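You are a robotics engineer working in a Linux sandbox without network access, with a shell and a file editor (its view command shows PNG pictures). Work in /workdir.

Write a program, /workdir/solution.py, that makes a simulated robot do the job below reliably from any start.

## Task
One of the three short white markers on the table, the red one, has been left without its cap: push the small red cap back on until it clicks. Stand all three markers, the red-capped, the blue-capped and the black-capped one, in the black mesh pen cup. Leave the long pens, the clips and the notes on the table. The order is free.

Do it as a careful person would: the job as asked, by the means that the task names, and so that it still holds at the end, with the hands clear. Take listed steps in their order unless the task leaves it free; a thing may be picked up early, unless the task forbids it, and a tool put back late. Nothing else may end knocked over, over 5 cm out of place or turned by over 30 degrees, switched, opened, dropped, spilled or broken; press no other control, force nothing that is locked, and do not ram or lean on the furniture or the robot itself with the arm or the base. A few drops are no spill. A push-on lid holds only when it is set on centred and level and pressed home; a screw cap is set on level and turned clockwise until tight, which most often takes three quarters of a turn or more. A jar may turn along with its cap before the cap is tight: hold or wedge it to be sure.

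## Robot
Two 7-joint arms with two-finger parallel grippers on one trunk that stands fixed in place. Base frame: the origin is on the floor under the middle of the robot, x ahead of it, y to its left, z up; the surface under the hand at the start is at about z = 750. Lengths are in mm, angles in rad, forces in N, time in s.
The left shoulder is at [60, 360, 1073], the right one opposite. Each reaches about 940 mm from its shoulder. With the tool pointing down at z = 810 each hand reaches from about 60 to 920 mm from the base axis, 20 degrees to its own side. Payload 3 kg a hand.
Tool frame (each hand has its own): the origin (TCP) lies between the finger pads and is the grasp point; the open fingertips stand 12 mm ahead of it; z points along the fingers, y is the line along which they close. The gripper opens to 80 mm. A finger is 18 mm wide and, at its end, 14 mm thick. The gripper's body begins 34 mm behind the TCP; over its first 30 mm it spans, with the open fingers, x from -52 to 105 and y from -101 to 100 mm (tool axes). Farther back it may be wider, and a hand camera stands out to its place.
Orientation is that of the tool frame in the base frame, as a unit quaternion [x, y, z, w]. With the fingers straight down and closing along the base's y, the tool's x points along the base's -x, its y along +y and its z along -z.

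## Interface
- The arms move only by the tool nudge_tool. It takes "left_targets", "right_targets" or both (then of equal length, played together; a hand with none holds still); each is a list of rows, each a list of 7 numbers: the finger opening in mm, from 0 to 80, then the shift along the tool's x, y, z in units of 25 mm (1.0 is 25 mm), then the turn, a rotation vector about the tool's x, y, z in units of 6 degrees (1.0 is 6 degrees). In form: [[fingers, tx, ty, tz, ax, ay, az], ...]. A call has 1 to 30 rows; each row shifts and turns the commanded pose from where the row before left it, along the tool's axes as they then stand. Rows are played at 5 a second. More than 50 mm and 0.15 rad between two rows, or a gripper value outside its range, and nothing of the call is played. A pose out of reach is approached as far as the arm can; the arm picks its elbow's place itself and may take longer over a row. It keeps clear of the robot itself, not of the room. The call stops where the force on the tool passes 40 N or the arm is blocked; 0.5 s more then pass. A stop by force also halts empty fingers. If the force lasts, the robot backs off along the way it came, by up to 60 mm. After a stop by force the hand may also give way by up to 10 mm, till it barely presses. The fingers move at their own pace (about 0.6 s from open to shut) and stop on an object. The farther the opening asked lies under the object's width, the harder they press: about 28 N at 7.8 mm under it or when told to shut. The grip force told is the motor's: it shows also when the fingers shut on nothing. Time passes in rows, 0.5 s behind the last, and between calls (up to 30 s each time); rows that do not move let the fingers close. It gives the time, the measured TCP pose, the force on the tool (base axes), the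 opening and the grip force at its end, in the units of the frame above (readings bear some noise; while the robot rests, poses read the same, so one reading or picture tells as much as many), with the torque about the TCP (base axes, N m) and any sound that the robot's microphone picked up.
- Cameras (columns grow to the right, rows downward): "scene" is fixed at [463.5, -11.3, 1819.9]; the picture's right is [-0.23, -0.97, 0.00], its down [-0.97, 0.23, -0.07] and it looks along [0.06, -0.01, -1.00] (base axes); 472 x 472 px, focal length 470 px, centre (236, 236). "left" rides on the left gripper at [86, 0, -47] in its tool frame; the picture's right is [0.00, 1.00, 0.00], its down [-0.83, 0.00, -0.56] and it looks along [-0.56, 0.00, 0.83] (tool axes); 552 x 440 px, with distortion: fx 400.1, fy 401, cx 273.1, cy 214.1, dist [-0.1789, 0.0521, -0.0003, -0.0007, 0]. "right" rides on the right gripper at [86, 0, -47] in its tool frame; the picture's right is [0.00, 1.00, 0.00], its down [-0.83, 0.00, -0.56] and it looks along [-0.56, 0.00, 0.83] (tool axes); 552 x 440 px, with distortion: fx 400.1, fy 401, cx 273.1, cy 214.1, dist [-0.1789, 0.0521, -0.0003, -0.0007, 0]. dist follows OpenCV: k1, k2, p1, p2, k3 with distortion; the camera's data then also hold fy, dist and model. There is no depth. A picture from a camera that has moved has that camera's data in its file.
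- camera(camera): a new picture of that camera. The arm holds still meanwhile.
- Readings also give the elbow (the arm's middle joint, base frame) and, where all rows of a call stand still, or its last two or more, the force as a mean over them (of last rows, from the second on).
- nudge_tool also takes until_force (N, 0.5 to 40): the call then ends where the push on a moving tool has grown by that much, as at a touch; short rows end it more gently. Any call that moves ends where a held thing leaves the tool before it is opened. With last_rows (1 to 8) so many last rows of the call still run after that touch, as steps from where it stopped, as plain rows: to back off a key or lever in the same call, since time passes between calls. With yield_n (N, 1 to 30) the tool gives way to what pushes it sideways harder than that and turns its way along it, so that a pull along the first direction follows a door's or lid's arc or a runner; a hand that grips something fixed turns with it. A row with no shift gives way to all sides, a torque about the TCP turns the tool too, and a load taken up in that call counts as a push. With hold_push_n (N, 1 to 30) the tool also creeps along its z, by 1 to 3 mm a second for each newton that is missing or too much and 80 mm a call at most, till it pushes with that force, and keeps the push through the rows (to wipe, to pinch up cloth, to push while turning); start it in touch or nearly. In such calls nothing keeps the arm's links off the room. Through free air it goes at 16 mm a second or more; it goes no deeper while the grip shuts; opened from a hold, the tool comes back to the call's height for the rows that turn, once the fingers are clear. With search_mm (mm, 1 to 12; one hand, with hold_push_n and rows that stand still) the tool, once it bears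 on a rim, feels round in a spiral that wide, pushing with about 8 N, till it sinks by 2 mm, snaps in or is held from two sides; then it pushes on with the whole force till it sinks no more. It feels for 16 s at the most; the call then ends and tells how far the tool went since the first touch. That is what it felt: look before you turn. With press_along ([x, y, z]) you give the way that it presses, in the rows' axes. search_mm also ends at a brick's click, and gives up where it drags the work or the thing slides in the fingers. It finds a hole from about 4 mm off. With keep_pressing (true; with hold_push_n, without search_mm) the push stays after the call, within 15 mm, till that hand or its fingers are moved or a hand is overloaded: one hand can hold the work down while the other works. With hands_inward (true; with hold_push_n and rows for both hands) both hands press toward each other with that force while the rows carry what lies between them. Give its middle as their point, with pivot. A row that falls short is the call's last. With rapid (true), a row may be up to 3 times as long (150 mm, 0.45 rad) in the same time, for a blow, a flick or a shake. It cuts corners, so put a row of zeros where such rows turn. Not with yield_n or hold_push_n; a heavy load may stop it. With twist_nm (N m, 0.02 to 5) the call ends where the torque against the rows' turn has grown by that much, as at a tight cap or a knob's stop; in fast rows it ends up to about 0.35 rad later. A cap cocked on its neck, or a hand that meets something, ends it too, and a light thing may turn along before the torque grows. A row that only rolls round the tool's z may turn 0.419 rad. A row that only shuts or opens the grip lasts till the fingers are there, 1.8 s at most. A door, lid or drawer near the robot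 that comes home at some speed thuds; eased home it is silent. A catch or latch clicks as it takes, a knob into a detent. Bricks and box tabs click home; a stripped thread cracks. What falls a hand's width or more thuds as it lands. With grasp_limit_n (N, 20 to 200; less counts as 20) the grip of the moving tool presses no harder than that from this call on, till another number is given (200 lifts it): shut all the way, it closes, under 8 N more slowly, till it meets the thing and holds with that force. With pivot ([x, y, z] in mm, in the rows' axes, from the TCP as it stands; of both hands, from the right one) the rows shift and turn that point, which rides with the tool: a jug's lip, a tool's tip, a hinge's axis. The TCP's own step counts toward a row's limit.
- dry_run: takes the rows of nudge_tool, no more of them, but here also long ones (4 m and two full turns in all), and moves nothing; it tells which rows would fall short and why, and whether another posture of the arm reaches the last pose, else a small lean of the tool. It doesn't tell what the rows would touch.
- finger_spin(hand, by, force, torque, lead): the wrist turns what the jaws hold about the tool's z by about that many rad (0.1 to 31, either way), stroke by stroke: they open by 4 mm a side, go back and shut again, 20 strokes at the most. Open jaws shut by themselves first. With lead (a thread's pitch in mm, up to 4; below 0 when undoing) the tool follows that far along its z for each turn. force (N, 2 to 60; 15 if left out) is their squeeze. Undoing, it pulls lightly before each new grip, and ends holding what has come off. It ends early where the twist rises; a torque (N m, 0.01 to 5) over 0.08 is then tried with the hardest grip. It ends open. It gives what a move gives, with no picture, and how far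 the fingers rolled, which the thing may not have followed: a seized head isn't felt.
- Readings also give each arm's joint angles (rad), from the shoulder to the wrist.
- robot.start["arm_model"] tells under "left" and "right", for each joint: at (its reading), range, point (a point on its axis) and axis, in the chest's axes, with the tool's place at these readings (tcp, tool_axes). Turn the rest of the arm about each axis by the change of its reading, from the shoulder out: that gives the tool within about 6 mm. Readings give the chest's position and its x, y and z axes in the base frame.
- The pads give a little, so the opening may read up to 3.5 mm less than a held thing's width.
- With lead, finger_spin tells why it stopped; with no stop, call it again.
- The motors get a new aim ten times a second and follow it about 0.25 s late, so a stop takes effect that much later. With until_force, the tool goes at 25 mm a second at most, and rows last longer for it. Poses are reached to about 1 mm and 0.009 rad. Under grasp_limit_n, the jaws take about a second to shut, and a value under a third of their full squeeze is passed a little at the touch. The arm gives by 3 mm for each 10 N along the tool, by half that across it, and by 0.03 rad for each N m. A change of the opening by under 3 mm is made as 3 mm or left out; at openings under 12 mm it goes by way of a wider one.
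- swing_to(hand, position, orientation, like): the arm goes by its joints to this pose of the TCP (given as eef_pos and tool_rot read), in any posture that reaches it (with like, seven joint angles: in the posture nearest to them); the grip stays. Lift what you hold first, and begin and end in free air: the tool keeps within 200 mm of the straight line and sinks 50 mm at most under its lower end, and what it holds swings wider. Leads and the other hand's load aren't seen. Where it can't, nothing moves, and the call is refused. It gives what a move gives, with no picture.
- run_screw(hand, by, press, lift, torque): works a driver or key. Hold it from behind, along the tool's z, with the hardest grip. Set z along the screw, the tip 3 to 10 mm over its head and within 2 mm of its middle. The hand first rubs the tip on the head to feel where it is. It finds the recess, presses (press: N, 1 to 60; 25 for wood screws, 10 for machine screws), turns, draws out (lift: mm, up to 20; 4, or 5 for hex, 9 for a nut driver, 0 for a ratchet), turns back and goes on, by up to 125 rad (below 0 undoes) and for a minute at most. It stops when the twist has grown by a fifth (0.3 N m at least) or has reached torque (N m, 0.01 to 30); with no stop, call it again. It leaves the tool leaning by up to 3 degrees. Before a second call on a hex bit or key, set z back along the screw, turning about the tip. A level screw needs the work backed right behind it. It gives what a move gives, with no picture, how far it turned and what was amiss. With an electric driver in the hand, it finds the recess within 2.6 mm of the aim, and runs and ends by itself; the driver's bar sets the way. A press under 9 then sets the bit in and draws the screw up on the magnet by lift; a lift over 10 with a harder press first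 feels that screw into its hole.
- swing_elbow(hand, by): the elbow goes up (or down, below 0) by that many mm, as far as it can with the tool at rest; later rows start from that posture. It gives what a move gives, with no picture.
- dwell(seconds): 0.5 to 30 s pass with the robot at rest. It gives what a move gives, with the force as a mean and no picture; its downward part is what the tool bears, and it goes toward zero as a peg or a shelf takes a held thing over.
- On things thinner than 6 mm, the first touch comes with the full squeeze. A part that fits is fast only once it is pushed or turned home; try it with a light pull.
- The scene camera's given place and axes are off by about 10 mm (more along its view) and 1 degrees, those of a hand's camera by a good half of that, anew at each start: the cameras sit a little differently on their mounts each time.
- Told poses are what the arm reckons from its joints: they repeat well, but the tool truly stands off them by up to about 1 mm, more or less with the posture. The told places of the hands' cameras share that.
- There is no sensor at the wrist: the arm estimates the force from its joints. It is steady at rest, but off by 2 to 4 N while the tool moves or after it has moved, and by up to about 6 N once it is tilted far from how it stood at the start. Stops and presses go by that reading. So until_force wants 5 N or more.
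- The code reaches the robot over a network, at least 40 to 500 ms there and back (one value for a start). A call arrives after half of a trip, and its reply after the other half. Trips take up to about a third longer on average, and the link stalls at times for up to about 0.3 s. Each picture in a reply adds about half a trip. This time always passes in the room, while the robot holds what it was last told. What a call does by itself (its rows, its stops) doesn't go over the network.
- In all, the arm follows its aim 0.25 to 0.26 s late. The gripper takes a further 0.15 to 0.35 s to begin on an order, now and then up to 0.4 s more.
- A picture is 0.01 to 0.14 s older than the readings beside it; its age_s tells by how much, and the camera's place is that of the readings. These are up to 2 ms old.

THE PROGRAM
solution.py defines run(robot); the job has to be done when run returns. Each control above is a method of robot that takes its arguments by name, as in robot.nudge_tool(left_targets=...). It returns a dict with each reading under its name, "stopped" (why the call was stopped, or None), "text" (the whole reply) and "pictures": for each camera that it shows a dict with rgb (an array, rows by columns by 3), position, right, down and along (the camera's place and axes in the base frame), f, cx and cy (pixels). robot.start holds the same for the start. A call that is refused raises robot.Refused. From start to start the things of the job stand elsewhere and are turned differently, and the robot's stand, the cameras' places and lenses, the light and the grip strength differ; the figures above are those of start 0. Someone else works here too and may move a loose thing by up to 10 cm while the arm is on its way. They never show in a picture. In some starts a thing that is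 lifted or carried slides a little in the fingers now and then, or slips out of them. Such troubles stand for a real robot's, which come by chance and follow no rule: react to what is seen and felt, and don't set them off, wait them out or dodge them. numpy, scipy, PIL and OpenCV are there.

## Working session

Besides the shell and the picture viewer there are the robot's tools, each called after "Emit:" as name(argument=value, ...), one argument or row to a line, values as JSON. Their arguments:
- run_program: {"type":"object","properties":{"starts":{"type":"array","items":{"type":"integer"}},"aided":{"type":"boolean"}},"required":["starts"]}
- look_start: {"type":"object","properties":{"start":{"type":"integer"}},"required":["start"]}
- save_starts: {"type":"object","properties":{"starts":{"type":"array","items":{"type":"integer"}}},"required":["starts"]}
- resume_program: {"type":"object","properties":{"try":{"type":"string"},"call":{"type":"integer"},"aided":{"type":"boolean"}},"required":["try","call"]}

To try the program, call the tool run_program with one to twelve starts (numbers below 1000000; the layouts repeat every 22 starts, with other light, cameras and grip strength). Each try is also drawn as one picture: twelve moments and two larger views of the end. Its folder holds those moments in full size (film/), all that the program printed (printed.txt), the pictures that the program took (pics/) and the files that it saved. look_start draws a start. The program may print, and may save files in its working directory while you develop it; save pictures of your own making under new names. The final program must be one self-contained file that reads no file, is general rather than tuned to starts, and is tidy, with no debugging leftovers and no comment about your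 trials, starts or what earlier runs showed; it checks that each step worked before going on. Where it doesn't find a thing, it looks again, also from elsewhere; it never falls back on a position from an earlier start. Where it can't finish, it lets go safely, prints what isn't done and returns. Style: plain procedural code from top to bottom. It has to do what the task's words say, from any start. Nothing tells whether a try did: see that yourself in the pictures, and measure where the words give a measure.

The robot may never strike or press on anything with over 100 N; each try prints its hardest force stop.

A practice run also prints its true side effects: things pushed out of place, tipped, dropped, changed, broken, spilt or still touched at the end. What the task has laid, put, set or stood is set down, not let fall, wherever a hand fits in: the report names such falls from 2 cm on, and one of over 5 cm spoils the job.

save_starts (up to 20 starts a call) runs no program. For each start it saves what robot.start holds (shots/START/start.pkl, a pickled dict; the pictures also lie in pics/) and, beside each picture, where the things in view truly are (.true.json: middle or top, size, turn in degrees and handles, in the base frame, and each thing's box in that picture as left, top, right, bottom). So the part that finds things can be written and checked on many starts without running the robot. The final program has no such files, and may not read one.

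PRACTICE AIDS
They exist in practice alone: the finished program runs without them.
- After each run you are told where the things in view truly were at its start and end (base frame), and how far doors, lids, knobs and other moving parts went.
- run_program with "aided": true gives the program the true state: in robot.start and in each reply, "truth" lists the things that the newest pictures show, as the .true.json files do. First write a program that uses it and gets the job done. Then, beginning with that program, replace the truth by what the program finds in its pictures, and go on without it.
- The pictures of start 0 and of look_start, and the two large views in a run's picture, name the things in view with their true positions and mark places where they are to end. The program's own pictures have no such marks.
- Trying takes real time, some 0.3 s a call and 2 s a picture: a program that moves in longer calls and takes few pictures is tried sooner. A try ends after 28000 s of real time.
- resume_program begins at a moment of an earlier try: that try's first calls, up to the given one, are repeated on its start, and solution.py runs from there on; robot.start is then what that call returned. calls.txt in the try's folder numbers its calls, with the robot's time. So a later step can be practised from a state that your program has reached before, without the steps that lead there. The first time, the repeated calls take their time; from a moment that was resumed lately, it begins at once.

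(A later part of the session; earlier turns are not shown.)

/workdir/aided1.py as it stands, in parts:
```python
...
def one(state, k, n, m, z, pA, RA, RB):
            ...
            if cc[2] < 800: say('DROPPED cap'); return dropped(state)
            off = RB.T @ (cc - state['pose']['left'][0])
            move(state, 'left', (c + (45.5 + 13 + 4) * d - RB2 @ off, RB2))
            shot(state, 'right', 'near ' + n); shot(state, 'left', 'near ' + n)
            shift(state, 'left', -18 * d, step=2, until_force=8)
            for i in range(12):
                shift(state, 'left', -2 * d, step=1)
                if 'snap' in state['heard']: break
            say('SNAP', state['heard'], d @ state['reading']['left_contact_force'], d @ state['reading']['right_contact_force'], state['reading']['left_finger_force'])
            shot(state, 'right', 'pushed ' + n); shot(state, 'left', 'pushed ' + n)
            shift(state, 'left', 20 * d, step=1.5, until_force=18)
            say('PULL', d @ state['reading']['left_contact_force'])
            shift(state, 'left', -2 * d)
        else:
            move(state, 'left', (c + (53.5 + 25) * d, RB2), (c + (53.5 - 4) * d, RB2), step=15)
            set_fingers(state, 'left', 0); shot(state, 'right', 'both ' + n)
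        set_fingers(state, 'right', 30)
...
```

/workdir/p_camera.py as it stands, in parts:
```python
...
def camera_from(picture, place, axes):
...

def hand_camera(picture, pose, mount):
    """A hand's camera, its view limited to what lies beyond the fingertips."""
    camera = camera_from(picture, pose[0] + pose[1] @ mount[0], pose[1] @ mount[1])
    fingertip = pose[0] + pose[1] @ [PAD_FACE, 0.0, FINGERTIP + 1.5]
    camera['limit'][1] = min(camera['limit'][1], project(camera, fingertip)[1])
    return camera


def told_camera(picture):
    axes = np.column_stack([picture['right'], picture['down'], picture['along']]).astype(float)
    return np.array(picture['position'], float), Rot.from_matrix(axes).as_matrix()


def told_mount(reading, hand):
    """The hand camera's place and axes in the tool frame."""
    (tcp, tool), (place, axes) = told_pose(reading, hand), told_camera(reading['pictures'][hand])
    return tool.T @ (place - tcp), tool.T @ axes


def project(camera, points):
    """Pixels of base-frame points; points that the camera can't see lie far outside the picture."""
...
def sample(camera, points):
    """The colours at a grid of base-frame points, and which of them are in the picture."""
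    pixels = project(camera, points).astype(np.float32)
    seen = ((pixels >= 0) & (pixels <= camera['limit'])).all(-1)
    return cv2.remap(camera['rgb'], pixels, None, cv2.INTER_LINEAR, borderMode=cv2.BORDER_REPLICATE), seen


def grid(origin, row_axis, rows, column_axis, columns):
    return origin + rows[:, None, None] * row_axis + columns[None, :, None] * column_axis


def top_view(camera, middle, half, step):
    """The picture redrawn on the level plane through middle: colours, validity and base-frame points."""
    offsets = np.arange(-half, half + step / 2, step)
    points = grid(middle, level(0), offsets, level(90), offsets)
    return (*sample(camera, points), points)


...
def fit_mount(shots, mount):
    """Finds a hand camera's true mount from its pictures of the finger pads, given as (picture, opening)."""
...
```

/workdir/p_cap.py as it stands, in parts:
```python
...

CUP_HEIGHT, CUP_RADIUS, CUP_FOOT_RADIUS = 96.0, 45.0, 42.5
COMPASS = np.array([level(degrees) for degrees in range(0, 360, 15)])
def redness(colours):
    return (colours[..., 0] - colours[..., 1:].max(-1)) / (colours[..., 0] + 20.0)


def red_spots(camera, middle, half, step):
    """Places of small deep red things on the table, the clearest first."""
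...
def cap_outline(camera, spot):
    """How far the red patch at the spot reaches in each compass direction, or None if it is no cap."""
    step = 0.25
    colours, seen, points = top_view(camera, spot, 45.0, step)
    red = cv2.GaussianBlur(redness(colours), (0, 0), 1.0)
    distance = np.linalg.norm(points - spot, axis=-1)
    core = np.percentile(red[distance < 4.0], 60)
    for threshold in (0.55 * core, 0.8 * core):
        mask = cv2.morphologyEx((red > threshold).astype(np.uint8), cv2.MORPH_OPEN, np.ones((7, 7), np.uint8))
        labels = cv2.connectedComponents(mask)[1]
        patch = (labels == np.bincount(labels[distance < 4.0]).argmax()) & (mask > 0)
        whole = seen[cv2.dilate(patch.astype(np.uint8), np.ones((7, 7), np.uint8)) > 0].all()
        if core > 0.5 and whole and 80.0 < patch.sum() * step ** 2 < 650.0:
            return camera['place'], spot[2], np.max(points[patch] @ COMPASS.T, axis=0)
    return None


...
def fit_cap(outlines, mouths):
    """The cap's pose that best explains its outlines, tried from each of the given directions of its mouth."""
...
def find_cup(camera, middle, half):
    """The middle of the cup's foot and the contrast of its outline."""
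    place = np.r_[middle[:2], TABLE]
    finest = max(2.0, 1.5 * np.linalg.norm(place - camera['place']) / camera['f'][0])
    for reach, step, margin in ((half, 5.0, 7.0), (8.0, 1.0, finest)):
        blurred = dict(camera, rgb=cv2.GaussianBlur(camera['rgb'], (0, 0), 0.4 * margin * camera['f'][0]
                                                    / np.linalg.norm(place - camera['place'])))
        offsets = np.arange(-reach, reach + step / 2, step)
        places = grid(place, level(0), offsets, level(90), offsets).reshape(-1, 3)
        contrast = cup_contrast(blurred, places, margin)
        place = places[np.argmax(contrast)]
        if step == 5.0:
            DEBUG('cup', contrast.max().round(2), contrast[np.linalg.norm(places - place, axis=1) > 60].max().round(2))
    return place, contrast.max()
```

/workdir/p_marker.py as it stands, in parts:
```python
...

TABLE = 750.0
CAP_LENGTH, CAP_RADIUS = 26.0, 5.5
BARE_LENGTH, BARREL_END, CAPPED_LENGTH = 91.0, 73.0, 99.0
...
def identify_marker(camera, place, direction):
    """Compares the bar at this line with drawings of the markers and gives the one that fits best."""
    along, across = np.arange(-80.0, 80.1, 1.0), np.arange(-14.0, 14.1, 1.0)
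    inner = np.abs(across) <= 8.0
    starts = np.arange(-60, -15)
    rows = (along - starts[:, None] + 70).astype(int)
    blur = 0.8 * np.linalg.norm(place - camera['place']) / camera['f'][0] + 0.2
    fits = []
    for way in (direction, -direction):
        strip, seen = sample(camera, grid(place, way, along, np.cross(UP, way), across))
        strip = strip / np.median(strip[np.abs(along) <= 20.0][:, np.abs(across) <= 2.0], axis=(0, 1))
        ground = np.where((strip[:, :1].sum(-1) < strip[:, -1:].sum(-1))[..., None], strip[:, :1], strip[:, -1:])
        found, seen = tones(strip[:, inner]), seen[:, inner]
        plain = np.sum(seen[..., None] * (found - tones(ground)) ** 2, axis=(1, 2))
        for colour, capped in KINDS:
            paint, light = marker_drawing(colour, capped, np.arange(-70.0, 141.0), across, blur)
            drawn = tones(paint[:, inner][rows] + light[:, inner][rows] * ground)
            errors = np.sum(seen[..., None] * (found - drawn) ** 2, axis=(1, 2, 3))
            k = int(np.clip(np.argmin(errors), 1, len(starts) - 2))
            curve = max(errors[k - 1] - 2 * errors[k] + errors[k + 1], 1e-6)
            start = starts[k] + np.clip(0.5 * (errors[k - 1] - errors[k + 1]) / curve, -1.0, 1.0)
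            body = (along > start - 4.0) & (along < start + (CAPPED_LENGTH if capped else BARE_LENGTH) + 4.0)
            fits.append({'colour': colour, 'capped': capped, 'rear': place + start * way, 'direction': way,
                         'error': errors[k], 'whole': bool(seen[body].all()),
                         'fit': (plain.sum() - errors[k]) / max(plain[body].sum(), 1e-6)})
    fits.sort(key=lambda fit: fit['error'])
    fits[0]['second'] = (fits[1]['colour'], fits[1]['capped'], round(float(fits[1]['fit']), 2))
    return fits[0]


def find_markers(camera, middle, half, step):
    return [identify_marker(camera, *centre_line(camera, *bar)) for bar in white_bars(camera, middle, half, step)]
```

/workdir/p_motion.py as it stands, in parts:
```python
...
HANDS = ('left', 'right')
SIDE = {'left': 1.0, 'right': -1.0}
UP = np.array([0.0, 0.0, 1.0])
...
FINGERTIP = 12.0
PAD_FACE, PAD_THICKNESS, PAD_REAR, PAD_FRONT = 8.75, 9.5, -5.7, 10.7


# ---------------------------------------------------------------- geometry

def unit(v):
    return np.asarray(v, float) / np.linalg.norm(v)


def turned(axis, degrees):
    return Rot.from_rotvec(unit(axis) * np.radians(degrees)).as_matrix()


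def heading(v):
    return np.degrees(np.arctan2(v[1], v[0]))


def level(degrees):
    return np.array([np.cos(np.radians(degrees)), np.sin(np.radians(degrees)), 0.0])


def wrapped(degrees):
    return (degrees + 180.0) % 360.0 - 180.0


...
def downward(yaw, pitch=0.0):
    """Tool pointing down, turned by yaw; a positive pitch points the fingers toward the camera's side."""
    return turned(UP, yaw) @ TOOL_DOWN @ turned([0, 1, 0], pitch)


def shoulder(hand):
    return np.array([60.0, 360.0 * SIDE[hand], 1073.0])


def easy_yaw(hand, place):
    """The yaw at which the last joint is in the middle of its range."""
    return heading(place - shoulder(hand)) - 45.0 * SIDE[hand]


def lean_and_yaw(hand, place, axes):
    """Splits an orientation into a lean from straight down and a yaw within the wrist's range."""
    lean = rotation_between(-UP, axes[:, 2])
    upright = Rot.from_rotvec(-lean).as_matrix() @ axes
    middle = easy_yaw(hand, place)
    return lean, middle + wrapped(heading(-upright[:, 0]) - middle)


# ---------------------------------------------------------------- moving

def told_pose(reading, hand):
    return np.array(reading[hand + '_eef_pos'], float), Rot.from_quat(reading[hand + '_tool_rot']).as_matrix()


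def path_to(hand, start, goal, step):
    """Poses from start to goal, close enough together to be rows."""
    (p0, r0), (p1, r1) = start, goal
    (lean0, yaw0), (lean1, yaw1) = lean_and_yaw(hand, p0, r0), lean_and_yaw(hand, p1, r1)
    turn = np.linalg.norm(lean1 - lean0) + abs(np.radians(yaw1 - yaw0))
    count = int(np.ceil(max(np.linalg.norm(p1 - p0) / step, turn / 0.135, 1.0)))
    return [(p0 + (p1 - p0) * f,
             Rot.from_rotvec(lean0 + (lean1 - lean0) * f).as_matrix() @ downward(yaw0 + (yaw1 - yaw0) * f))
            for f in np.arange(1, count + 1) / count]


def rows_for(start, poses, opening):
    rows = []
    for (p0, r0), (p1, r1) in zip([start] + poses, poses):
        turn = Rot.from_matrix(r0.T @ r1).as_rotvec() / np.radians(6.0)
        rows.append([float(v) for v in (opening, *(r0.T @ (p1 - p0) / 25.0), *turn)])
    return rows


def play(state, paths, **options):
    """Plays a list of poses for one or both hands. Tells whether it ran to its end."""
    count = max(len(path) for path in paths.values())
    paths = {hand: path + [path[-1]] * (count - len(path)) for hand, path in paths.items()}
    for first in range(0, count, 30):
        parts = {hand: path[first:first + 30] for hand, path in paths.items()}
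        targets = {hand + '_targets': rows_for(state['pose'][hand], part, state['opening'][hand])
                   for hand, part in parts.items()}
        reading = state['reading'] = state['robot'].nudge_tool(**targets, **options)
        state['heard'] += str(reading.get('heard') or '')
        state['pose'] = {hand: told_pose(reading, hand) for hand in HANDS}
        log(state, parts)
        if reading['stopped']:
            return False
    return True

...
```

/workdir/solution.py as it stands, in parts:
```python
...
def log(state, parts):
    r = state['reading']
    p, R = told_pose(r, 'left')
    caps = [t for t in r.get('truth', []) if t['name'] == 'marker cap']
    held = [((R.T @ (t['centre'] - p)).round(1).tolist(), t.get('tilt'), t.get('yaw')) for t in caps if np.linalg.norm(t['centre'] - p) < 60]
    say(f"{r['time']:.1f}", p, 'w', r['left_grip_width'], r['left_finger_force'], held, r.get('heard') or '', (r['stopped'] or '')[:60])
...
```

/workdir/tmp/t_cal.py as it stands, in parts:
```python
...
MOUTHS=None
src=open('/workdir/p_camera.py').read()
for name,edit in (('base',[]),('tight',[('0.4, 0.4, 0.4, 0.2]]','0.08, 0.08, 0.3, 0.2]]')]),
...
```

View /workdir/tmp/m.png

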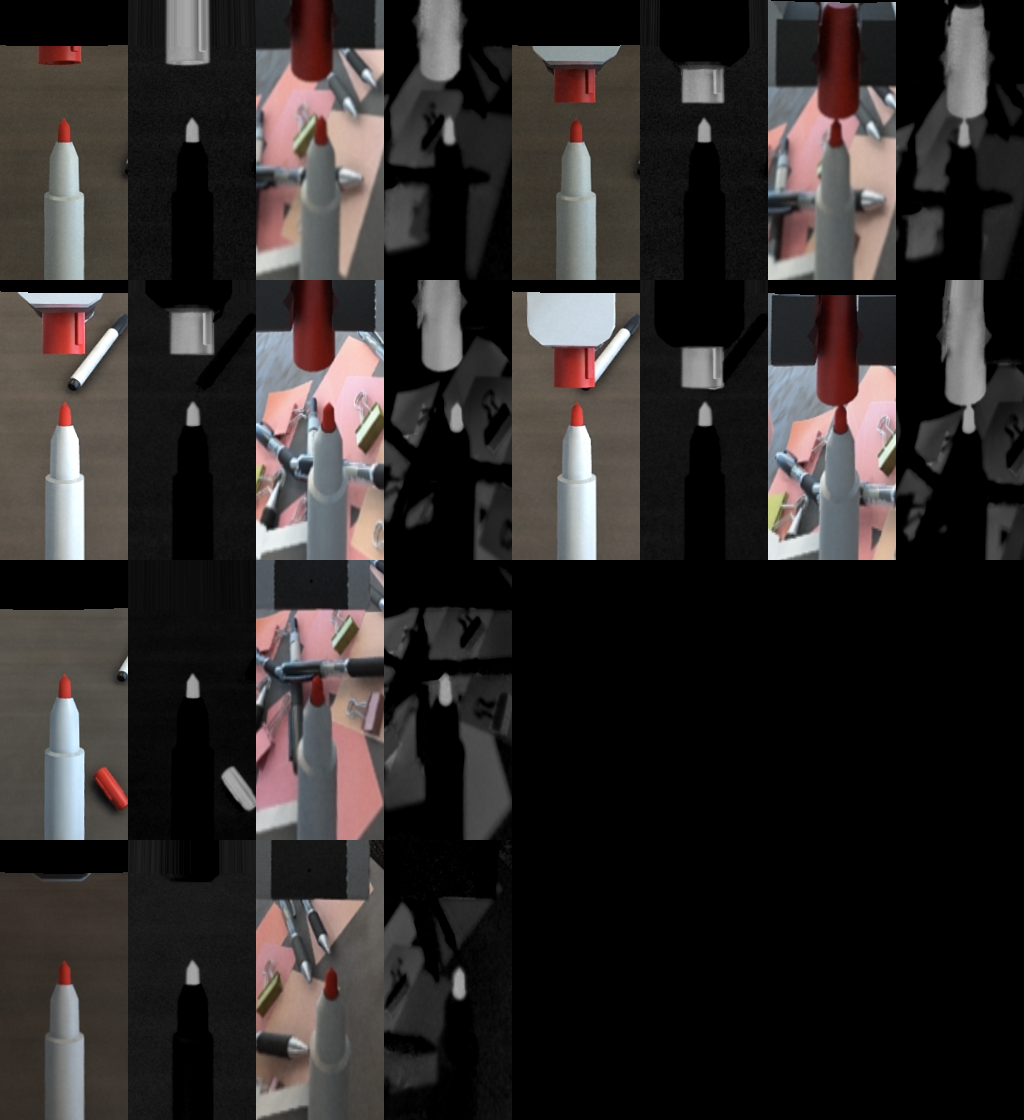

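```bash
cd /workdir && python3 - <<'E'
s=open('p_motion.py').read()
a=s.index('# ---------------------------------------------------------------- moving')
head=s[:a].replace('''# ---------------------------------------------------------------- geometry
''','''def require(condition, problem):
    if not condition:
        raise RuntimeError(problem)


# ---------------------------------------------------------------- geometry
''').replace('''PAD_FACE, PAD_THICKNESS, PAD_REAR, PAD_FRONT = 8.75, 9.5, -5.7, 10.7
''','''PAD_FACE, PAD_THICKNESS, PAD_REAR, PAD_FRONT = 8.75, 9.5, -5.7, 10.7
ARM_REACH, WRIST_RANGE = 715.0, 160.0
TABLE = 750.0
TRAVEL_HEIGHT = TABLE + 135.0
''')
head=head.replace('''def lean_and_yaw(''','''def stretch(hand, place, axes):
    """How far the wrist is from the shoulder in this pose."""
    outward = level(heading(place - shoulder(hand)))
    return np.linalg.norm(place - 207.0 * axes[:, 2] - 88.0 * outward - shoulder(hand))


def lean_and_yaw(''')
tail='''# ---------------------------------------------------------------- moving

def told_pose(reading, hand):
    return np.array(reading[hand + '_eef_pos'], float), Rot.from_quat(reading[hand + '_tool_rot']).as_matrix()


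def path_to(hand, start, goal, step):
    """Poses from start to goal, close enough together to be rows."""
    (p0, r0), (p1, r1) = start, goal
    (lean0, yaw0), (lean1, yaw1) = lean_and_yaw(hand, p0, r0), lean_and_yaw(hand, p1, r1)
    turn = np.linalg.norm(lean1 - lean0) + abs(np.radians(yaw1 - yaw0))
    count = int(np.ceil(max(np.linalg.norm(p1 - p0) / step, turn / 0.135, 1.0)))
    return [(p0 + (p1 - p0) * f,
             Rot.from_rotvec(lean0 + (lean1 - lean0) * f).as_matrix() @ downward(yaw0 + (yaw1 - yaw0) * f))
            for f in np.arange(1, count + 1) / count]


def rows_for(start, poses, opening):
    rows = []
    for (p0, r0), (p1, r1) in zip([start] + poses, poses):
        turn = Rot.from_matrix(r0.T @ r1).as_rotvec() / np.radians(6.0)
        rows.append([float(v) for v in (opening, *(r0.T @ (p1 - p0) / 25.0), *turn)])
    return rows


def play(state, hand, goals, step=40.0, **options):
    """Takes a hand through the given poses. Gives the reason if it was stopped on the way."""
    poses = [pose for start, goal in zip([state['pose'][hand], *goals], goals)
             for pose in path_to(hand, start, goal, step)]
    for first in range(0, len(poses), 27):
        part = path_to(hand, state['pose'][hand], poses[first], 48.0) + poses[first + 1:first + 27]
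        require(len(part) <= 30, f'the {hand} arm fell short')
        rows = rows_for(state['pose'][hand], part, state['opening'][hand])
        reading = state['reading'] = state['robot'].nudge_tool(**{hand + '_targets': rows}, **options)
        state['heard'] += str(reading.get('heard') or '')
        state['pose'] = {each: told_pose(reading, each) for each in HANDS}
        DEBUG_MOVE(state, hand, part[-1])
        if reading['stopped']:
            return reading['stopped']
    return None


def is_at(state, hand, goal):
    place, axes = state['pose'][hand]
    return np.linalg.norm(place - goal[0]) < 8.0 and Rot.from_matrix(axes.T @ goal[1]).magnitude() < 0.07


def move(state, hand, *goals, step=40.0):
    stopped = play(state, hand, goals, step)
    require(not stopped, stopped)
    require(is_at(state, hand, goals[-1]), f'the {hand} arm fell short')


def shift(state, hand, by, step=40.0):
    place, axes = state['pose'][hand]
    move(state, hand, (place + by, axes), step=step)


def feel(state, hand, by, step, force):
    """Shifts a hand until it touches something. Tells whether it did."""
    place, axes = state['pose'][hand]
    stopped = play(state, hand, [(place + by, axes)], step, until_force=force)
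    check_holds(state)
    return bool(stopped)


def travel(state, hand, goal, height=TRAVEL_HEIGHT):
    """Rises above everything on the table, crosses over and comes down on the goal."""
    goals = [(np.r_[place[:2], height], axes) for place, axes in (state['pose'][hand], goal) if place[2] < height - 5.0]
    if not is_at(state, hand, goal):
        move(state, hand, *goals, goal)


def park(state, hand):
    travel(state, hand, (np.array([400.0, 430.0 * SIDE[hand], 1000.0]), downward(0.0)))


def set_fingers(state, hand, opening):
    state['opening'][hand] = opening
    play(state, hand, [state['pose'][hand]])


def grips(state, hand):
    """Whether the fingers are shut on something as thick as a marker or its cap."""
    return state['opening'][hand] == 0.0 and 5.0 < state['reading'][hand + '_grip_width'] < 13.0


def check_holds(state):
    for hand in state['held']:
        require(grips(state, hand), f'the {hand} hand has lost its hold')
'''
open('p_motion.py','w').write(head+tail)

s=open('p_marker.py').read().replace('TABLE = 750.0\n','')
s=s.replace('''    fits.sort(key=lambda fit: fit['error'])
    fits[0]['second'] = (fits[1]['colour'], fits[1]['capped'], round(float(fits[1]['fit']), 2))
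    return fits[0]
''','''    return min(fits, key=lambda fit: fit['error'])
''')
open('p_marker.py','w').write(s)

s=open('p_camera.py').read()
a=s.index('def hand_camera'); b=s.index('def told_camera')
s=s[:a]+s[b:]
s+='''

def take_picture(state, name):
    reply = state['robot'].camera(camera=name)
    state['heard'] += str(reply.get('heard') or '')
    DEBUG_SHOT(state, name, reply)
    return reply['pictures'][name]


def look(state, hand, beyond_fingers=True):
    """A new picture of a hand's camera, as a rule limited to what lies beyond the fingertips."""
    picture = take_picture(state, hand)
    (place, axes), told, true = told_camera(picture), state['told mount'][hand], state['mount'][hand]
    tool = axes @ told[1].T
    tcp = place - tool @ told[0]
    state['pose'][hand] = tcp, tool
    camera = camera_from(picture, tcp + tool @ true[0], tool @ true[1])
    if beyond_fingers:
        fingertip = tcp + tool @ [PAD_FACE, 0.0, FINGERTIP + 1.5]
        camera['limit'][1] = min(camera['limit'][1], project(camera, fingertip)[1])
    return camera


def calibrate(state, hand):
    start = state['robot'].start
    shots = [(start['pictures'][hand], start[hand + '_grip_width'])]
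    for opening in (24.0, 40.0, 60.0):
        state['opening'][hand] = opening
        park(state, hand)
        set_fingers(state, hand, opening)
        shots.append((take_picture(state, hand), opening))
        mount = fit_mount(shots[-2:], state['told mount'][hand])
        if mount:
            state['mount'][hand] = mount
            return
'''
open('p_camera.py','w').write(s)
E
cat > p_flow.py <<'E'


# ---------------------------------------------------------------- searching

TABLE_MIDDLE = np.array([640.0, 0.0, TABLE])
SEARCH_PLACES = [np.array([x, y, TABLE]) for y in (-300.0, -100.0, 100.0, 300.0) for x in (420.0, 560.0, 700.0, 840.0)]


def other(hand):
    return HANDS[1 - HANDS.index(hand)]


def view_place(state, first_hand, place, turn=0.0):
    """Aims a hand's camera at a place on the table. Gives the hand that did, or None if it is out of reach."""
    for hand in (first_hand, other(first_hand)):
        for pitch in (0.0, -15.0, -28.0):
            axes = downward(heading(place - shoulder(hand)) - turn * SIDE[hand], pitch)
            offset, sight = axes @ state['mount'][hand][0], axes @ state['mount'][hand][1][:, 2]
            tcp = place + sight * (TRAVEL_HEIGHT + offset[2] - place[2]) / sight[2] - offset
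            if stretch(hand, tcp, axes) < ARM_REACH - 25.0:
                park(state, other(hand))
                travel(state, hand, (tcp, axes))
                return hand
    return None


def marker_near(camera, place, colour, half):
    """The marker of this colour around a place, with the point at which it is to be gripped."""
    markers = find_markers(camera, place, half, 1.0)
    DEBUG('markers', [(m['colour'], m['capped'], m['rear'].round(1), round(heading(m['direction']), 1), round(float(m['fit']), 2), m['whole']) for m in markers if m['fit'] > 0.5])
    markers = [marker for marker in markers if marker['colour'] == colour and marker['whole'] and marker['fit'] > 0.7]
    if not markers:
        return None
    marker = max(markers, key=lambda marker: marker['fit'])
    length = CAPPED_LENGTH if marker['capped'] else BARE_LENGTH
    return dict(marker, grip=marker['rear'] + 30.0 * marker['direction'], ahead=length - 29.0)


def search_marker(state, colour):
    seen = find_markers(state['scene'], TABLE_MIDDLE, 400.0, 2.0)
    DEBUG('scene markers', [(m['colour'], m['capped'], m['rear'].round(), round(heading(m['direction'])), round(float(m['fit']), 2)) for m in seen if m['fit'] > 0.5])
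    seen = sorted((marker for marker in seen if marker['fit'] > 0.5),
                  key=lambda marker: (marker['colour'] != colour, -marker['fit']))
    for place in [marker['rear'] + 48.0 * marker['direction'] for marker in seen[:5]] + SEARCH_PLACES:
        hand = view_place(state, 'right', place)
        marker = hand and marker_near(look(state, hand), place, colour, 170.0)
        if marker:
            return marker
    raise RuntimeError('the marker is nowhere to be seen')


def outline_near(camera, place, half):
    outlines = [cap_outline(camera, spot) for spot in red_spots(camera, place, half, 1.0)]
    return next((outline for outline in outlines if outline), None)


def cap_from(outlines, mouths):
    """The cap that has these outlines, with the point at which it is to be gripped."""
    cap = fit_cap(outlines, mouths) if all(outlines) else None
    DEBUG('cap', cap)
    if cap is None or cap['error'] > 1.2:
        return None
    direction, ahead = (-UP, 21.0) if cap['mouth'][2] else (cap['mouth'], 15.0)
    return dict(cap, direction=direction, grip=cap['middle'] + (CAP_LENGTH / 2 - ahead) * direction, ahead=ahead)


def search_cap(state):
    for place in red_spots(state['scene'], TABLE_MIDDLE, 400.0, 2.0) + SEARCH_PLACES:
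        hand = view_place(state, 'left', place)
        first = hand and outline_near(look(state, hand), place, 170.0)
        rough = first and cap_from([first], [-UP, *COMPASS[::6]])
        hand = rough and view_place(state, 'left', rough['middle'], turn=70.0)
        cap = hand and cap_from([first, outline_near(look(state, hand), rough['middle'], 40.0)], [-UP, *COMPASS[::4]])
        if cap:
            return cap
    raise RuntimeError('the red cap is nowhere to be seen')


def pose_in_cup(cup, lane, length):
    """The left hand's pose when a marker that reaches this far out of it stands in the cup, leaning to the robot."""
    outward = level(heading(cup - shoulder('left')))
    for lean in (10.0, 13.0, 16.0, 20.0, 25.0, 30.0):
        axes = downward(heading(-outward), lean)
        foot = cup + max(4.0, length * np.sin(np.radians(lean)) - 13.0) * outward + lane * np.cross(UP, outward)
        place = foot + CUP_FLOOR * UP - length * axes[:, 2]
        if stretch('left', place, axes) < ARM_REACH - 20.0:
            break
    return place, axes


def hover_over_cup(state, cup, lane=0.0, length=HANGING_LENGTH):
    """Centres the left hand over the cup near the given place. Gives its picture of it, or None if there is no cup."""
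    for _ in range(3):
        place, axes = pose_in_cup(cup, lane, length)
        if stretch('left', place, axes) > ARM_REACH:
            return None
        travel(state, 'left', (place - 130.0 * axes[:, 2], axes), TRAVEL_HEIGHT + 80.0)
        camera = look(state, 'left')
        found, contrast = find_cup(camera, cup, 130.0)
        DEBUG('over cup', cup, found, round(float(contrast), 2))
        if contrast < 0.18:
            return None
        if contrast > 0.26 and np.linalg.norm(found - cup) < 12.0:
            state['cup'] = found
            return camera
        cup = found
    return None


def search_cup(state):
    """Finds the cup and gives the colours that show in it."""
    for place in [find_cup(state['scene'], TABLE_MIDDLE, 400.0)[0]] + SEARCH_PLACES[:3:-1]:
        camera = hover_over_cup(state, place)
        if camera:
            return colours_in_cup(camera, state['cup'])
    raise RuntimeError('the cup is nowhere to be seen')


def survey(state):
    for hand in HANDS:
        park(state, hand)
    picture = take_picture(state, 'scene')
    state['scene'] = camera_from(picture, *told_camera(picture))
    return search_cup(state)


# ---------------------------------------------------------------- picking up and putting down

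HAND_BOXES = (((-65, 35), (-101, 101), (-100, -34)), ((35, 105), (-35, 35), (-70, -34)), ((-9, 9), (-35, 35), (-34, 12)))
HAND_POINTS = np.vstack([np.stack(np.meshgrid(*(np.linspace(*span, 12) for span in box)), -1).reshape(-1, 3)
                         for box in HAND_BOXES])
WORKING_PITCH = 18.0


def cup_clearance(cup, place, axes):
    points = place + HAND_POINTS @ axes.T
    low = points[points[:, 2] < TABLE + CUP_HEIGHT + 20.0]
    return np.linalg.norm((low - cup)[:, :2], axis=1).min() - CUP_RADIUS


def plan_grasp(state, thing, hands, pitches=(WORKING_PITCH,), ends=(180.0,)):
    """The best grasp that is within reach and clear of the cup. By default the thing points to the camera's side."""
    standing, grasps = bool(thing['direction'][2]), []
    for hand in hands:
        easy = easy_yaw(hand, thing['grip'])
        if standing:
            choices = [(easy + turn, 0.0, 0.0) for turn in range(-150, 151, 15)]
        else:
            choices = [(heading(thing['direction']) + end + skew, pitch, abs(skew))
                       for end in ends for pitch in pitches for skew in range(-50, 51, 5)]
        for yaw, pitch, skew in choices:
            axes, twist = downward(yaw, pitch), abs(wrapped(yaw - easy))
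            place = thing['grip'] - (0.0 if standing else 9.0) * axes[:, 2]
            reach, clearance = stretch(hand, place, axes), cup_clearance(state['cup'], place, axes)
            if twist < WRIST_RANGE and reach < ARM_REACH and clearance > 8.0:
                cost = skew + 0.3 * abs(pitch) + 0.02 * twist + 0.5 * max(0.0, reach - 690.0) + 2.0 * max(0.0, 25.0 - clearance)
                grasps.append({'cost': cost, 'hand': hand, 'place': place, 'axes': axes, 'pitch': pitch,
                               'opening': 26.0 + 0.4 * skew})
    return min(grasps, key=lambda grasp: grasp['cost'], default=None)


def close_on(state, thing, grasp):
    """Comes down on a thing, grips it, notes how it lies in the hand and lifts it."""
    hand, standing = grasp['hand'], bool(thing['direction'][2])
    state['opening'][hand] = grasp['opening']
    travel(state, hand, (grasp['place'] + 28.0 * UP, grasp['axes']), min(TRAVEL_HEIGHT, state['pose'][hand][0][2]))
    blocked = feel(state, hand, grasp['place'] + (0.0 if standing else 5.0) * UP - state['pose'][hand][0], 4.0, 8.0)
    if not (standing or blocked):
        require(feel(state, hand, -14.0 * UP, 1.5, 5.0), 'the fingers found no table')
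    place, axes = state['pose'][hand]
    require(place[2] < grasp['place'][2] + 5.0, 'the fingers met something on the way down')
    set_fingers(state, hand, 0.0)
    require(grips(state, hand), 'the grasp missed')
    place, axes = state['pose'][hand]
    across = axes[:, 1]
    direction = unit(thing['direction'] - (thing['direction'] @ across) * across)
    grip = (axes.T @ (thing['grip'] - place)) * [1.0, 0.0, 1.0]
    state['held'][hand] = {'grip': grip, 'direction': axes.T @ direction, 'ahead': thing['ahead'], 'pitch': grasp['pitch']}
    DEBUG('held', state['held'][hand])
    shift(state, hand, 30.0 * UP, step=10.0)
    check_holds(state)


def pick_up_marker(state, marker):
    grasp = plan_grasp(state, marker, ['right'])
    park(state, 'left')
    travel(state, 'right', (np.r_[grasp['place'][:2], TRAVEL_HEIGHT], grasp['axes']))
    marker = marker_near(look(state, 'right'), marker['grip'] + 20.0 * marker['direction'], marker['colour'], 120.0)
    grasp = marker and plan_grasp(state, marker, ['right'])
    require(grasp, 'the marker is no longer where it was')
    close_on(state, marker, grasp)


def pick_up_cap(state, cap):
    state['opening']['left'] = 34.0
    grasp = plan_grasp(state, cap, ['left'])
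    for height, tolerance in ((TRAVEL_HEIGHT, 15.0), (TABLE + 60.0, 6.0)):
        travel(state, 'left', (np.r_[grasp['place'][:2], height], grasp['axes']))
        seen = cap_from([outline_near(look(state, 'left', beyond_fingers=False), cap['middle'], 40.0)], [cap['mouth']])
        require(seen and np.linalg.norm(seen['middle'] - cap['middle']) < tolerance, 'the cap is no longer where it was')
        cap, grasp = seen, plan_grasp(state, seen, ['left'])
        require(grasp, 'the cap is out of reach')
    close_on(state, cap, grasp)


def clear_spot(state, hand):
    """A bare patch of the table on this hand's side."""
    wanted = np.array([490.0, 160.0 * SIDE[hand], TABLE])
    colours, _, points = top_view(state['scene'], wanted, 240.0, 4.0)
    shade = cv2.GaussianBlur(np.log(colours + 10.0), (0, 0), 1.0)
    edges = cv2.morphologyEx(shade, cv2.MORPH_GRADIENT, np.ones((5, 5), np.uint8)).max(-1)
    clutter = cv2.blur(np.maximum(edges - 0.25, 0.0), (41, 41))
    near_cup = np.maximum(190.0 - np.linalg.norm(points - state['cup'], axis=-1), 0.0)
    cost = 3000.0 * clutter + 10.0 * near_cup + np.linalg.norm(points - wanted, axis=-1)
    cost[(np.abs(points - wanted) > 120.0).any(-1)] = np.inf
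    return points[np.unravel_index(np.argmin(cost), cost.shape)]


def put_down(state, hand):
    """Sets what the hand holds down on a bare patch of the table."""
    hold, spot = state['held'][hand], clear_spot(state, hand)
    axes = downward(heading(spot - shoulder(hand)) + 110.0 * SIDE[hand] * (hold['pitch'] > 30.0), hold['pitch'])
    end = axes @ (hold['grip'] + hold['ahead'] * hold['direction'])
    place = spot - np.r_[end[:2] / 3.0, 0.0] + (max(FINGERTIP, -end[2]) + 16.0) * UP
    travel(state, hand, (place, axes), TRAVEL_HEIGHT + max(0.0, hold['ahead'] - 15.0) * hold['direction'][2] ** 4)
    feel(state, hand, -26.0 * UP, 1.5, 5.0)
    del state['held'][hand]
    set_fingers(state, hand, 26.0)
    park(state, hand)


def relocate(state, thing):
    """Takes a thing that lies awkwardly in any way that works, and lays it on a bare patch."""
    grasp = plan_grasp(state, thing, HANDS, pitches=(-30.0, -15.0, 0.0, 15.0, 30.0), ends=(0.0, 180.0))
    require(grasp, 'no hand can get at it')
    park(state, other(grasp['hand']))
    travel(state, grasp['hand'], (np.r_[grasp['place'][:2], TRAVEL_HEIGHT], grasp['axes']))
    close_on(state, thing, grasp)
    put_down(state, grasp['hand'])


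# ---------------------------------------------------------------- work between the two hands

MEETING_PLACE, MEETING_HEADING = np.array([480.0, -20.0, TABLE + 95.0]), 105.0
ASIDE = np.array([0.0, 1.0, 0.0])


def carrying(hold, point, way, across):
    """The pose that has the held thing's grip at a point and its end pointing this way, the fingers closing across."""
    fingers = np.array([0.0, 1.0, 0.0])
    axes = (np.c_[way, across, np.cross(way, across)]
            @ np.c_[hold['direction'], fingers, np.cross(hold['direction'], fingers)].T)
    return point - axes @ hold['grip'], axes


def held_end(state, hand):
    """Where the held thing's end should be, and the way it points."""
    (place, axes), hold = state['pose'][hand], state['held'][hand]
    return place + axes @ (hold['grip'] + hold['ahead'] * hold['direction']), axes @ hold['direction']


def meet(state, left_hold, gap):
    """Holds the marker up and brings the left hand in line with it, this far from its end."""
    rise, twist = (45.0, 90.0) if left_hold['direction'][2] > 0.9 else (70.0, -70.0)
    across = level(MEETING_HEADING - 90.0)
    way = turned(across, rise) @ level(MEETING_HEADING)
    point = MEETING_PLACE + 70.0 * UP * (np.linalg.norm((state['cup'] - MEETING_PLACE)[:2]) < 180.0)
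    right = carrying(state['held']['right'], point, way, across)
    distance = state['held']['right']['ahead'] + gap + left_hold['ahead']
    left = carrying(left_hold, point + distance * way, -way, turned(way, twist) @ across)
    if not is_at(state, 'right', right):
        ready = right[0] - 200.0 * ASIDE
        travel(state, 'right', (ready + 40.0 * UP, downward(MEETING_HEADING + 180.0, WORKING_PITCH)))
        move(state, 'right', (ready, right[1]))
    ready = left[0] + 35.0 * way
    if np.linalg.norm(state['pose']['left'][0] - ready) > 90.0 or not is_at(state, 'right', right):
        travel(state, 'left', (ready + 150.0 * ASIDE, left[1]))
        move(state, 'right', right)
    move(state, 'left', (ready, left[1]))
    require(not feel(state, 'left', left[0] - state['pose']['left'][0], 5.0, 8.0), 'the hands touched too early')


def line_up_cap(state, gap):
    """Brings the cap's mouth right before the tip. Each camera tells the offset along its own fingers' line."""
    for _ in range(6):
        camera = look(state, 'right', beyond_fingers=False)
        (tip, way), across = held_end(state, 'right'), state['pose']['right'][1][:, 1]
        seen_tip, seen_cap = tip_and_mouth(camera, tip, way, across)
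        require(seen_tip is not None, 'the tip is not in sight')
        if seen_cap is None:
            feel(state, 'left', -4.0 * way, 2.0, 8.0)
            continue
        if seen_cap['width'] < 9.3:
            state['held']['left']['pitch'] = state['held']['left']['pitch'] or 35.0
            raise RuntimeError('the cap is held the wrong way round')
        errors = np.r_[seen_tip - seen_cap['mouth'] + [gap, 0.0], 0.0]
        camera = look(state, 'left', beyond_fingers=False)
        place, fingers = state['pose']['left'][0], state['pose']['left'][1][:, 1]
        seen_tip = tip_and_mouth(camera, tip, way, fingers)[0]
        if seen_tip is not None:
            require(abs(seen_tip[1]) < 7.0, 'the marker has turned in the fingers')
            errors[2] = (tip + seen_tip[0] * way - place) @ fingers + seen_tip[1]
        DEBUG('line up', errors, seen_tip, seen_cap)
        if seen_tip is not None and np.abs(errors[1:]).max() < 0.8:
            return gap - errors[0]
        shift(state, 'left', np.linalg.solve([way, across, fingers], errors), step=3.0)
        check_holds(state)
    raise RuntimeError('the cap could not be lined up')


def push_cap_on(state):
    meet(state, state['held']['left'], 10.0)
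    for _ in range(3):
        gap = line_up_cap(state, 9.0)
        start, way = state['pose']['left'], held_end(state, 'right')[1]
        state['heard'] = ''
        feel(state, 'left', -(gap + 13.0) * way, 2.0, 8.0)
        entered = (start[0] - state['pose']['left'][0]) @ way > gap + 9.0
        for _ in range(12 * entered):
            if 'snap' in state['heard'] or state['reading']['left_contact_force'] @ way > 32.0:
                break
            shift(state, 'left', -2.0 * way, step=1.0)
            check_holds(state)
        if 'snap' in state['heard']:
            del state['held']['left']
            state['held']['right']['ahead'] += CAPPED_LENGTH - BARE_LENGTH
            set_fingers(state, 'left', 44.0)
            shift(state, 'left', 50.0 * way, step=15.0)
            return
        move(state, 'left', start, step=5.0)
    raise RuntimeError('the cap did not click')


def hand_over(state):
    """Passes the capped marker to the left hand, which takes it by the cap from above."""
    hold = {'grip': np.zeros(3), 'direction': np.array([0.0, 0.0, 1.0]), 'ahead': HANGING_LENGTH, 'pitch': 60.0}
    state['opening']['left'] = 44.0
    meet(state, dict(hold, ahead=0.0), 24.0)
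    camera = look(state, 'right')
    (top, way), across = held_end(state, 'right'), state['pose']['right'][1][:, 1]
    slide = barrel_end(camera, top - CAP_LENGTH * way, way, across)
    DEBUG('slide', slide)
    require(slide is not None and -7.0 < slide < 10.0, 'the marker has slid in the fingers')
    place = top + (slide - CAPPED_LENGTH + HANGING_LENGTH) * way
    require(not feel(state, 'left', place - state['pose']['left'][0], 5.0, 8.0), 'the hands touched too early')
    set_fingers(state, 'left', 0.0)
    require(grips(state, 'left'), 'the left hand missed the marker')
    state['held'] = {'left': hold}
    set_fingers(state, 'right', 30.0)
    place, axes = state['pose']['right']
    move(state, 'right', (place - 50.0 * axes[:, 2], axes), (place - 170.0 * ASIDE + 80.0 * UP, axes), step=25.0)
    park(state, 'right')
    check_holds(state)


def stand_in_cup(state, count):
    """Lowers the marker into the cup beside those already there, until it stands on the bottom, and lets go."""
    lanes = np.roll([0.0, 13.0, -13.0], -count)
    for lane, tolerance in zip([*lanes, lanes[0]], (7.0, 7.0, 12.0, 20.0)):
        require(hover_over_cup(state, state['cup'], lane), 'the cup is no longer where it was')
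        check_holds(state)
        place, axes = pose_in_cup(state['cup'], lane, HANGING_LENGTH)
        above = place - 130.0 * axes[:, 2]
        move(state, 'left', (above + 10.0 * axes[:, 2], axes))
        touched = (feel(state, 'left', place - 12.0 * axes[:, 2] - state['pose']['left'][0], 5.0, 8.0)
                   or feel(state, 'left', -26.0 * UP, 1.5, 5.0))
        DEBUG('cup touch', touched, state['pose']['left'][0] - place)
        if touched and state['pose']['left'][0][2] - place[2] < tolerance:
            del state['held']['left']
            set_fingers(state, 'left', 17.0)
            shift(state, 'left', 45.0 * UP, step=10.0)
            return
        move(state, 'left', (above, axes), step=15.0)
    raise RuntimeError('the marker did not reach the bottom of the cup')


# ---------------------------------------------------------------- the job

def bring_to_cup(state, colour, count):
    marker = search_marker(state, colour)
    if not plan_grasp(state, marker, ['right']):
        return relocate(state, marker)
    cap = None if marker['capped'] else search_cap(state)
    if cap and not plan_grasp(state, cap, ['left']):
        return relocate(state, cap)
    pick_up_marker(state, marker)
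    if cap:
        travel(state, 'right', (np.array([470.0, -360.0, TRAVEL_HEIGHT]), downward(MEETING_HEADING + 180.0, WORKING_PITCH)))
        check_holds(state)
        pick_up_cap(state, cap)
        push_cap_on(state)
    hand_over(state)
    stand_in_cup(state, count)


def clear_hands(state):
    """Draws the hands apart, sets down whatever they still hold and parks them."""
    for hand in HANDS:
        set_fingers(state, hand, state['opening'][hand])
        if not (hand in state['held'] and grips(state, hand)):
            state['held'].pop(hand, None)
            set_fingers(state, hand, max(state['opening'][hand], 26.0))
    apart = state['pose']['left'][0] - state['pose']['right'][0]
    if np.linalg.norm(apart) < 260.0:
        place, axes = state['pose']['left']
        place = place + 50.0 * unit(apart) + 10.0 * UP
        move(state, 'left', (place, axes), (place + 170.0 * ASIDE, axes), step=20.0)
        shift(state, 'right', -150.0 * ASIDE)
    for hand in sorted(HANDS, key=lambda hand: hand in state['held']):
        if hand in state['held']:
            put_down(state, hand)
        park(state, hand)


def recover(state):
    for _ in range(4):
        try:
            return clear_hands(state)
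        except (RuntimeError, state['robot'].Refused) as problem:
            print('While clearing the hands:', problem)


def run(robot):
    start = robot.start
    mounts = {hand: told_mount(start, hand) for hand in HANDS}
    state = {'robot': robot, 'reading': start, 'pose': {hand: told_pose(start, hand) for hand in HANDS},
             'opening': {hand: 80.0 for hand in HANDS}, 'told mount': mounts, 'mount': dict(mounts),
             'held': {}, 'heard': ''}
    for hand in HANDS:
        calibrate(state, hand)

    attempts, done = {'black': 0, 'blue': 0, 'red': 0}, set()
    for _ in range(3 * ATTEMPTS + 1):
        try:
            showing = survey(state)
            done |= showing - {'white'} or ({'black'} if showing else set())
            waiting = [colour for colour in attempts if colour not in done and attempts[colour] < ATTEMPTS]
            if not waiting:
                break
            attempts[waiting[0]] += 1
            DEBUG('=== attempt', waiting[0], attempts, done)
            bring_to_cup(state, waiting[0], len(done))
        except (RuntimeError, robot.Refused) as problem:
            print('Starting over:', problem)
            DEBUG('!!! setback', problem)
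            recover(state)
    recover(state)
    missing = [colour for colour in attempts if colour not in done]
    print(f'Not done: the {" and the ".join(missing)} marker is not in the cup.' if missing else 'All three markers are in the cup.')
E
python3 - <<'E'
s=open('/workdir/p_cap.py').read()
s=s.replace("CUP_HEIGHT, CUP_RADIUS, CUP_FOOT_RADIUS = 96.0, 45.0, 42.5","CUP_HEIGHT, CUP_RADIUS, CUP_FOOT_RADIUS, CUP_FLOOR = 96.0, 45.0, 42.5, 4.0")
s+='''

def colours_in_cup(camera, cup):
    """Which of white, blue and red show through the cup's opening."""
    step = 0.5
    colours, seen, points = top_view(camera, cup + CUP_HEIGHT * UP, CUP_RADIUS, step)
    colours = cv2.GaussianBlur(colours, (0, 0), 1.5)
    inside = seen & (np.linalg.norm((points - cup)[..., :2], axis=-1) < CUP_RADIUS - 3.0)
    masks = {'white': colours.min(-1) > 2.0 * np.median(colours.mean(-1)[inside]) + 30.0,
             'blue': redness(colours[..., ::-1]) > 0.35, 'red': redness(colours) > 0.4}
    areas = {name: step ** 2 * cv2.morphologyEx((mask & inside).astype(np.uint8), cv2.MORPH_OPEN, np.ones((6, 6), np.uint8)).sum()
             for name, mask in masks.items()}
    DEBUG('in cup', areas)
    return {name for name, area in areas.items() if area > 25.0}


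# ---------------------------------------------------------------- measuring what the hands hold

def tip_and_mouth(camera, tip, way, across):
    """The red tip and the cap's near end, as offsets along way and across from where the tip should be."""
    step = 0.25
    along, aside = np.arange(-22.0, 36.0, step), np.arange(-16.0, 16.0, step)
    colours, seen = sample(camera, grid(tip, way, along, across, aside))
    red = cv2.GaussianBlur(redness(colours) * seen, (0, 0), 1.0)
    places = np.stack(np.meshgrid(along, aside, indexing='ij'), -1)
    deepest = max(np.percentile(red, 99.8), 0.55)
    for share in (0.7, 0.8, 0.9):
        count, labels = cv2.connectedComponents((red > share * deepest).astype(np.uint8))
        patches = sorted((labels == label for label in range(1, count)), key=lambda patch: -red[patch].max())
        tips = [places[patch] for patch in patches
                if 3.0 < patch.sum() * step ** 2 < 30.0 and np.ptp(places[patch][:, 1]) < 5.0]
        if not tips:
            continue
        point = np.array([tips[0][:, 0].max(), tips[0][:, 1].mean()])
        for cap in (places[patch] for patch in patches):
            mouth = cap[:, 0].min()
            if mouth > point[0] and np.ptp(cap[:, 0]) > 2.5 and np.ptp(cap[:, 1]) > 6.0:
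                rim = cap[cap[:, 0] < mouth + 1.8, 1]
                return point, {'mouth': np.array([mouth, (rim.min() + rim.max()) / 2]), 'width': np.ptp(rim)}
        return point, None
    return None, None


def barrel_end(camera, expected, way, across):
    """How far beyond the expected point the white barrel meets the cap, or None if that doesn't show."""
    along = np.arange(-25.0, 25.0, 0.25)
    white = np.log(sample(camera, grid(expected, way, along, across, np.arange(-2.0, 2.1)))[0].min(-1) + 10.0).mean(1)
    drop = white[:-16] - white[16:]
    edge = np.argmin(gaussian_filter1d(white, 4.0, order=1))
    return along[edge] if drop.max() > 0.5 else None
'''
open('/workdir/p_cap.py','w').write(s)
s=open('/workdir/p_marker.py').read()
s=s.replace("INK = {","HANGING_LENGTH = 95.0\nINK = {")
open('/workdir/p_marker.py','w').write(s)
s=open('/workdir/p_flow.py').read()
s=s.replace("def bring_to_cup(","ATTEMPTS = 7\n\n\ndef bring_to_cup(")
open('/workdir/p_flow.py','w').write(s)
E
cat > p_debug.py <<'E'


# ---- development harness
import pickle, sys
np.set_printoptions(precision=1, suppress=True, linewidth=250)
LOG = open('log.txt', 'w'); SHOTS = []; TRUE = {}
def DEBUG(*a): print('   ', *a, file=LOG, flush=True)
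def _where():
    f = sys._getframe(2); names = []
    while f and f.f_code.co_name != 'run':
        if f.f_code.co_name not in ('play', 'move', 'shift', 'look', 'take_picture', 'travel', 'bring_to_cup'): names.append(f.f_code.co_name)
        f = f.f_back
    return '<'.join(names[:2])
def _truth(r):
    t = r.get('truth')
    if t:
        TRUE['now'] = [(x['name'], x['centre'], x.get('yaw'), x.get('tilt')) for x in t if 'marker' in x['name'] or x['name'] == 'pen cup']
def DEBUG_MOVE(state, h, goal):
    r = state['reading']; _truth(r); p, R = told_pose(r, h); c, Rc = goal
    print(f"{r['time']:.1f}", _where(), h[0], p, 'e', p - c, round(float(np.degrees(Rot.from_matrix(Rc.T @ R).magnitude())), 1), 'F', r[h + '_contact_force'], 'w', [(r[k + '_grip_width'], r[k + '_finger_force']) for k in HANDS], 'q7', r[h + '_joint angles'][6], r.get('heard') or '', (r['stopped'] or '')[:75], file=LOG, flush=True)
def DEBUG_SHOT(state, name, r):
    _truth(r)
    p = dict(r['pictures'][name]); p['rgb'] = cv2.imencode('.png', p['rgb'])[1]
    SHOTS.append(dict(tag=_where(), cam=name, pic=p, told=dict(state['pose']), mount=dict(state['mount']), told_mount=state['told mount'], held=pickle.loads(pickle.dumps(state['held'])), cup=state.get('cup'), true=TRUE.get('now')))
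    print('  shot', len(SHOTS) - 1, name, SHOTS[-1]['tag'], [(n.replace(' marker', '').replace('marker ', ''), [round(v) for v in c], y, t) for n, c, y, t in TRUE.get('now', [])], file=LOG, flush=True)
_run = run
def run(robot):
    try: _run(robot)
    finally: pickle.dump(SHOTS, open('shots.pkl', 'wb'))
E
cat > build.sh <<'E'
#!/bin/bash
# build.sh dev | final
cd /workdir
if [ "$1" = final ]; then cat p_motion.py p_camera.py p_marker.py p_cap.py p_flow.py | grep -v DEBUG > solution.py
else cat p_motion.py p_camera.py p_marker.py p_cap.py p_flow.py p_debug.py > solution.py; fi
python3 -m py_compile solution.py && wc -l solution.py
E
chmod +x build.sh
python3 - <<'E'
s=open('/workdir/p_cap.py').read()
s=s.replace('''        if step == 5.0:
            DEBUG('cup', contrast.max().round(2), contrast[np.linalg.norm(places - place, axis=1) > 60].max().round(2))
''','''        DEBUG('cup', place, contrast.max().round(2), contrast[np.linalg.norm(places - place, axis=1) > 60].max(initial=0).round(2))
''')
open('/workdir/p_cap.py','w').write(s)
E
./build.sh dev
```

```text
1041 solution.py
```

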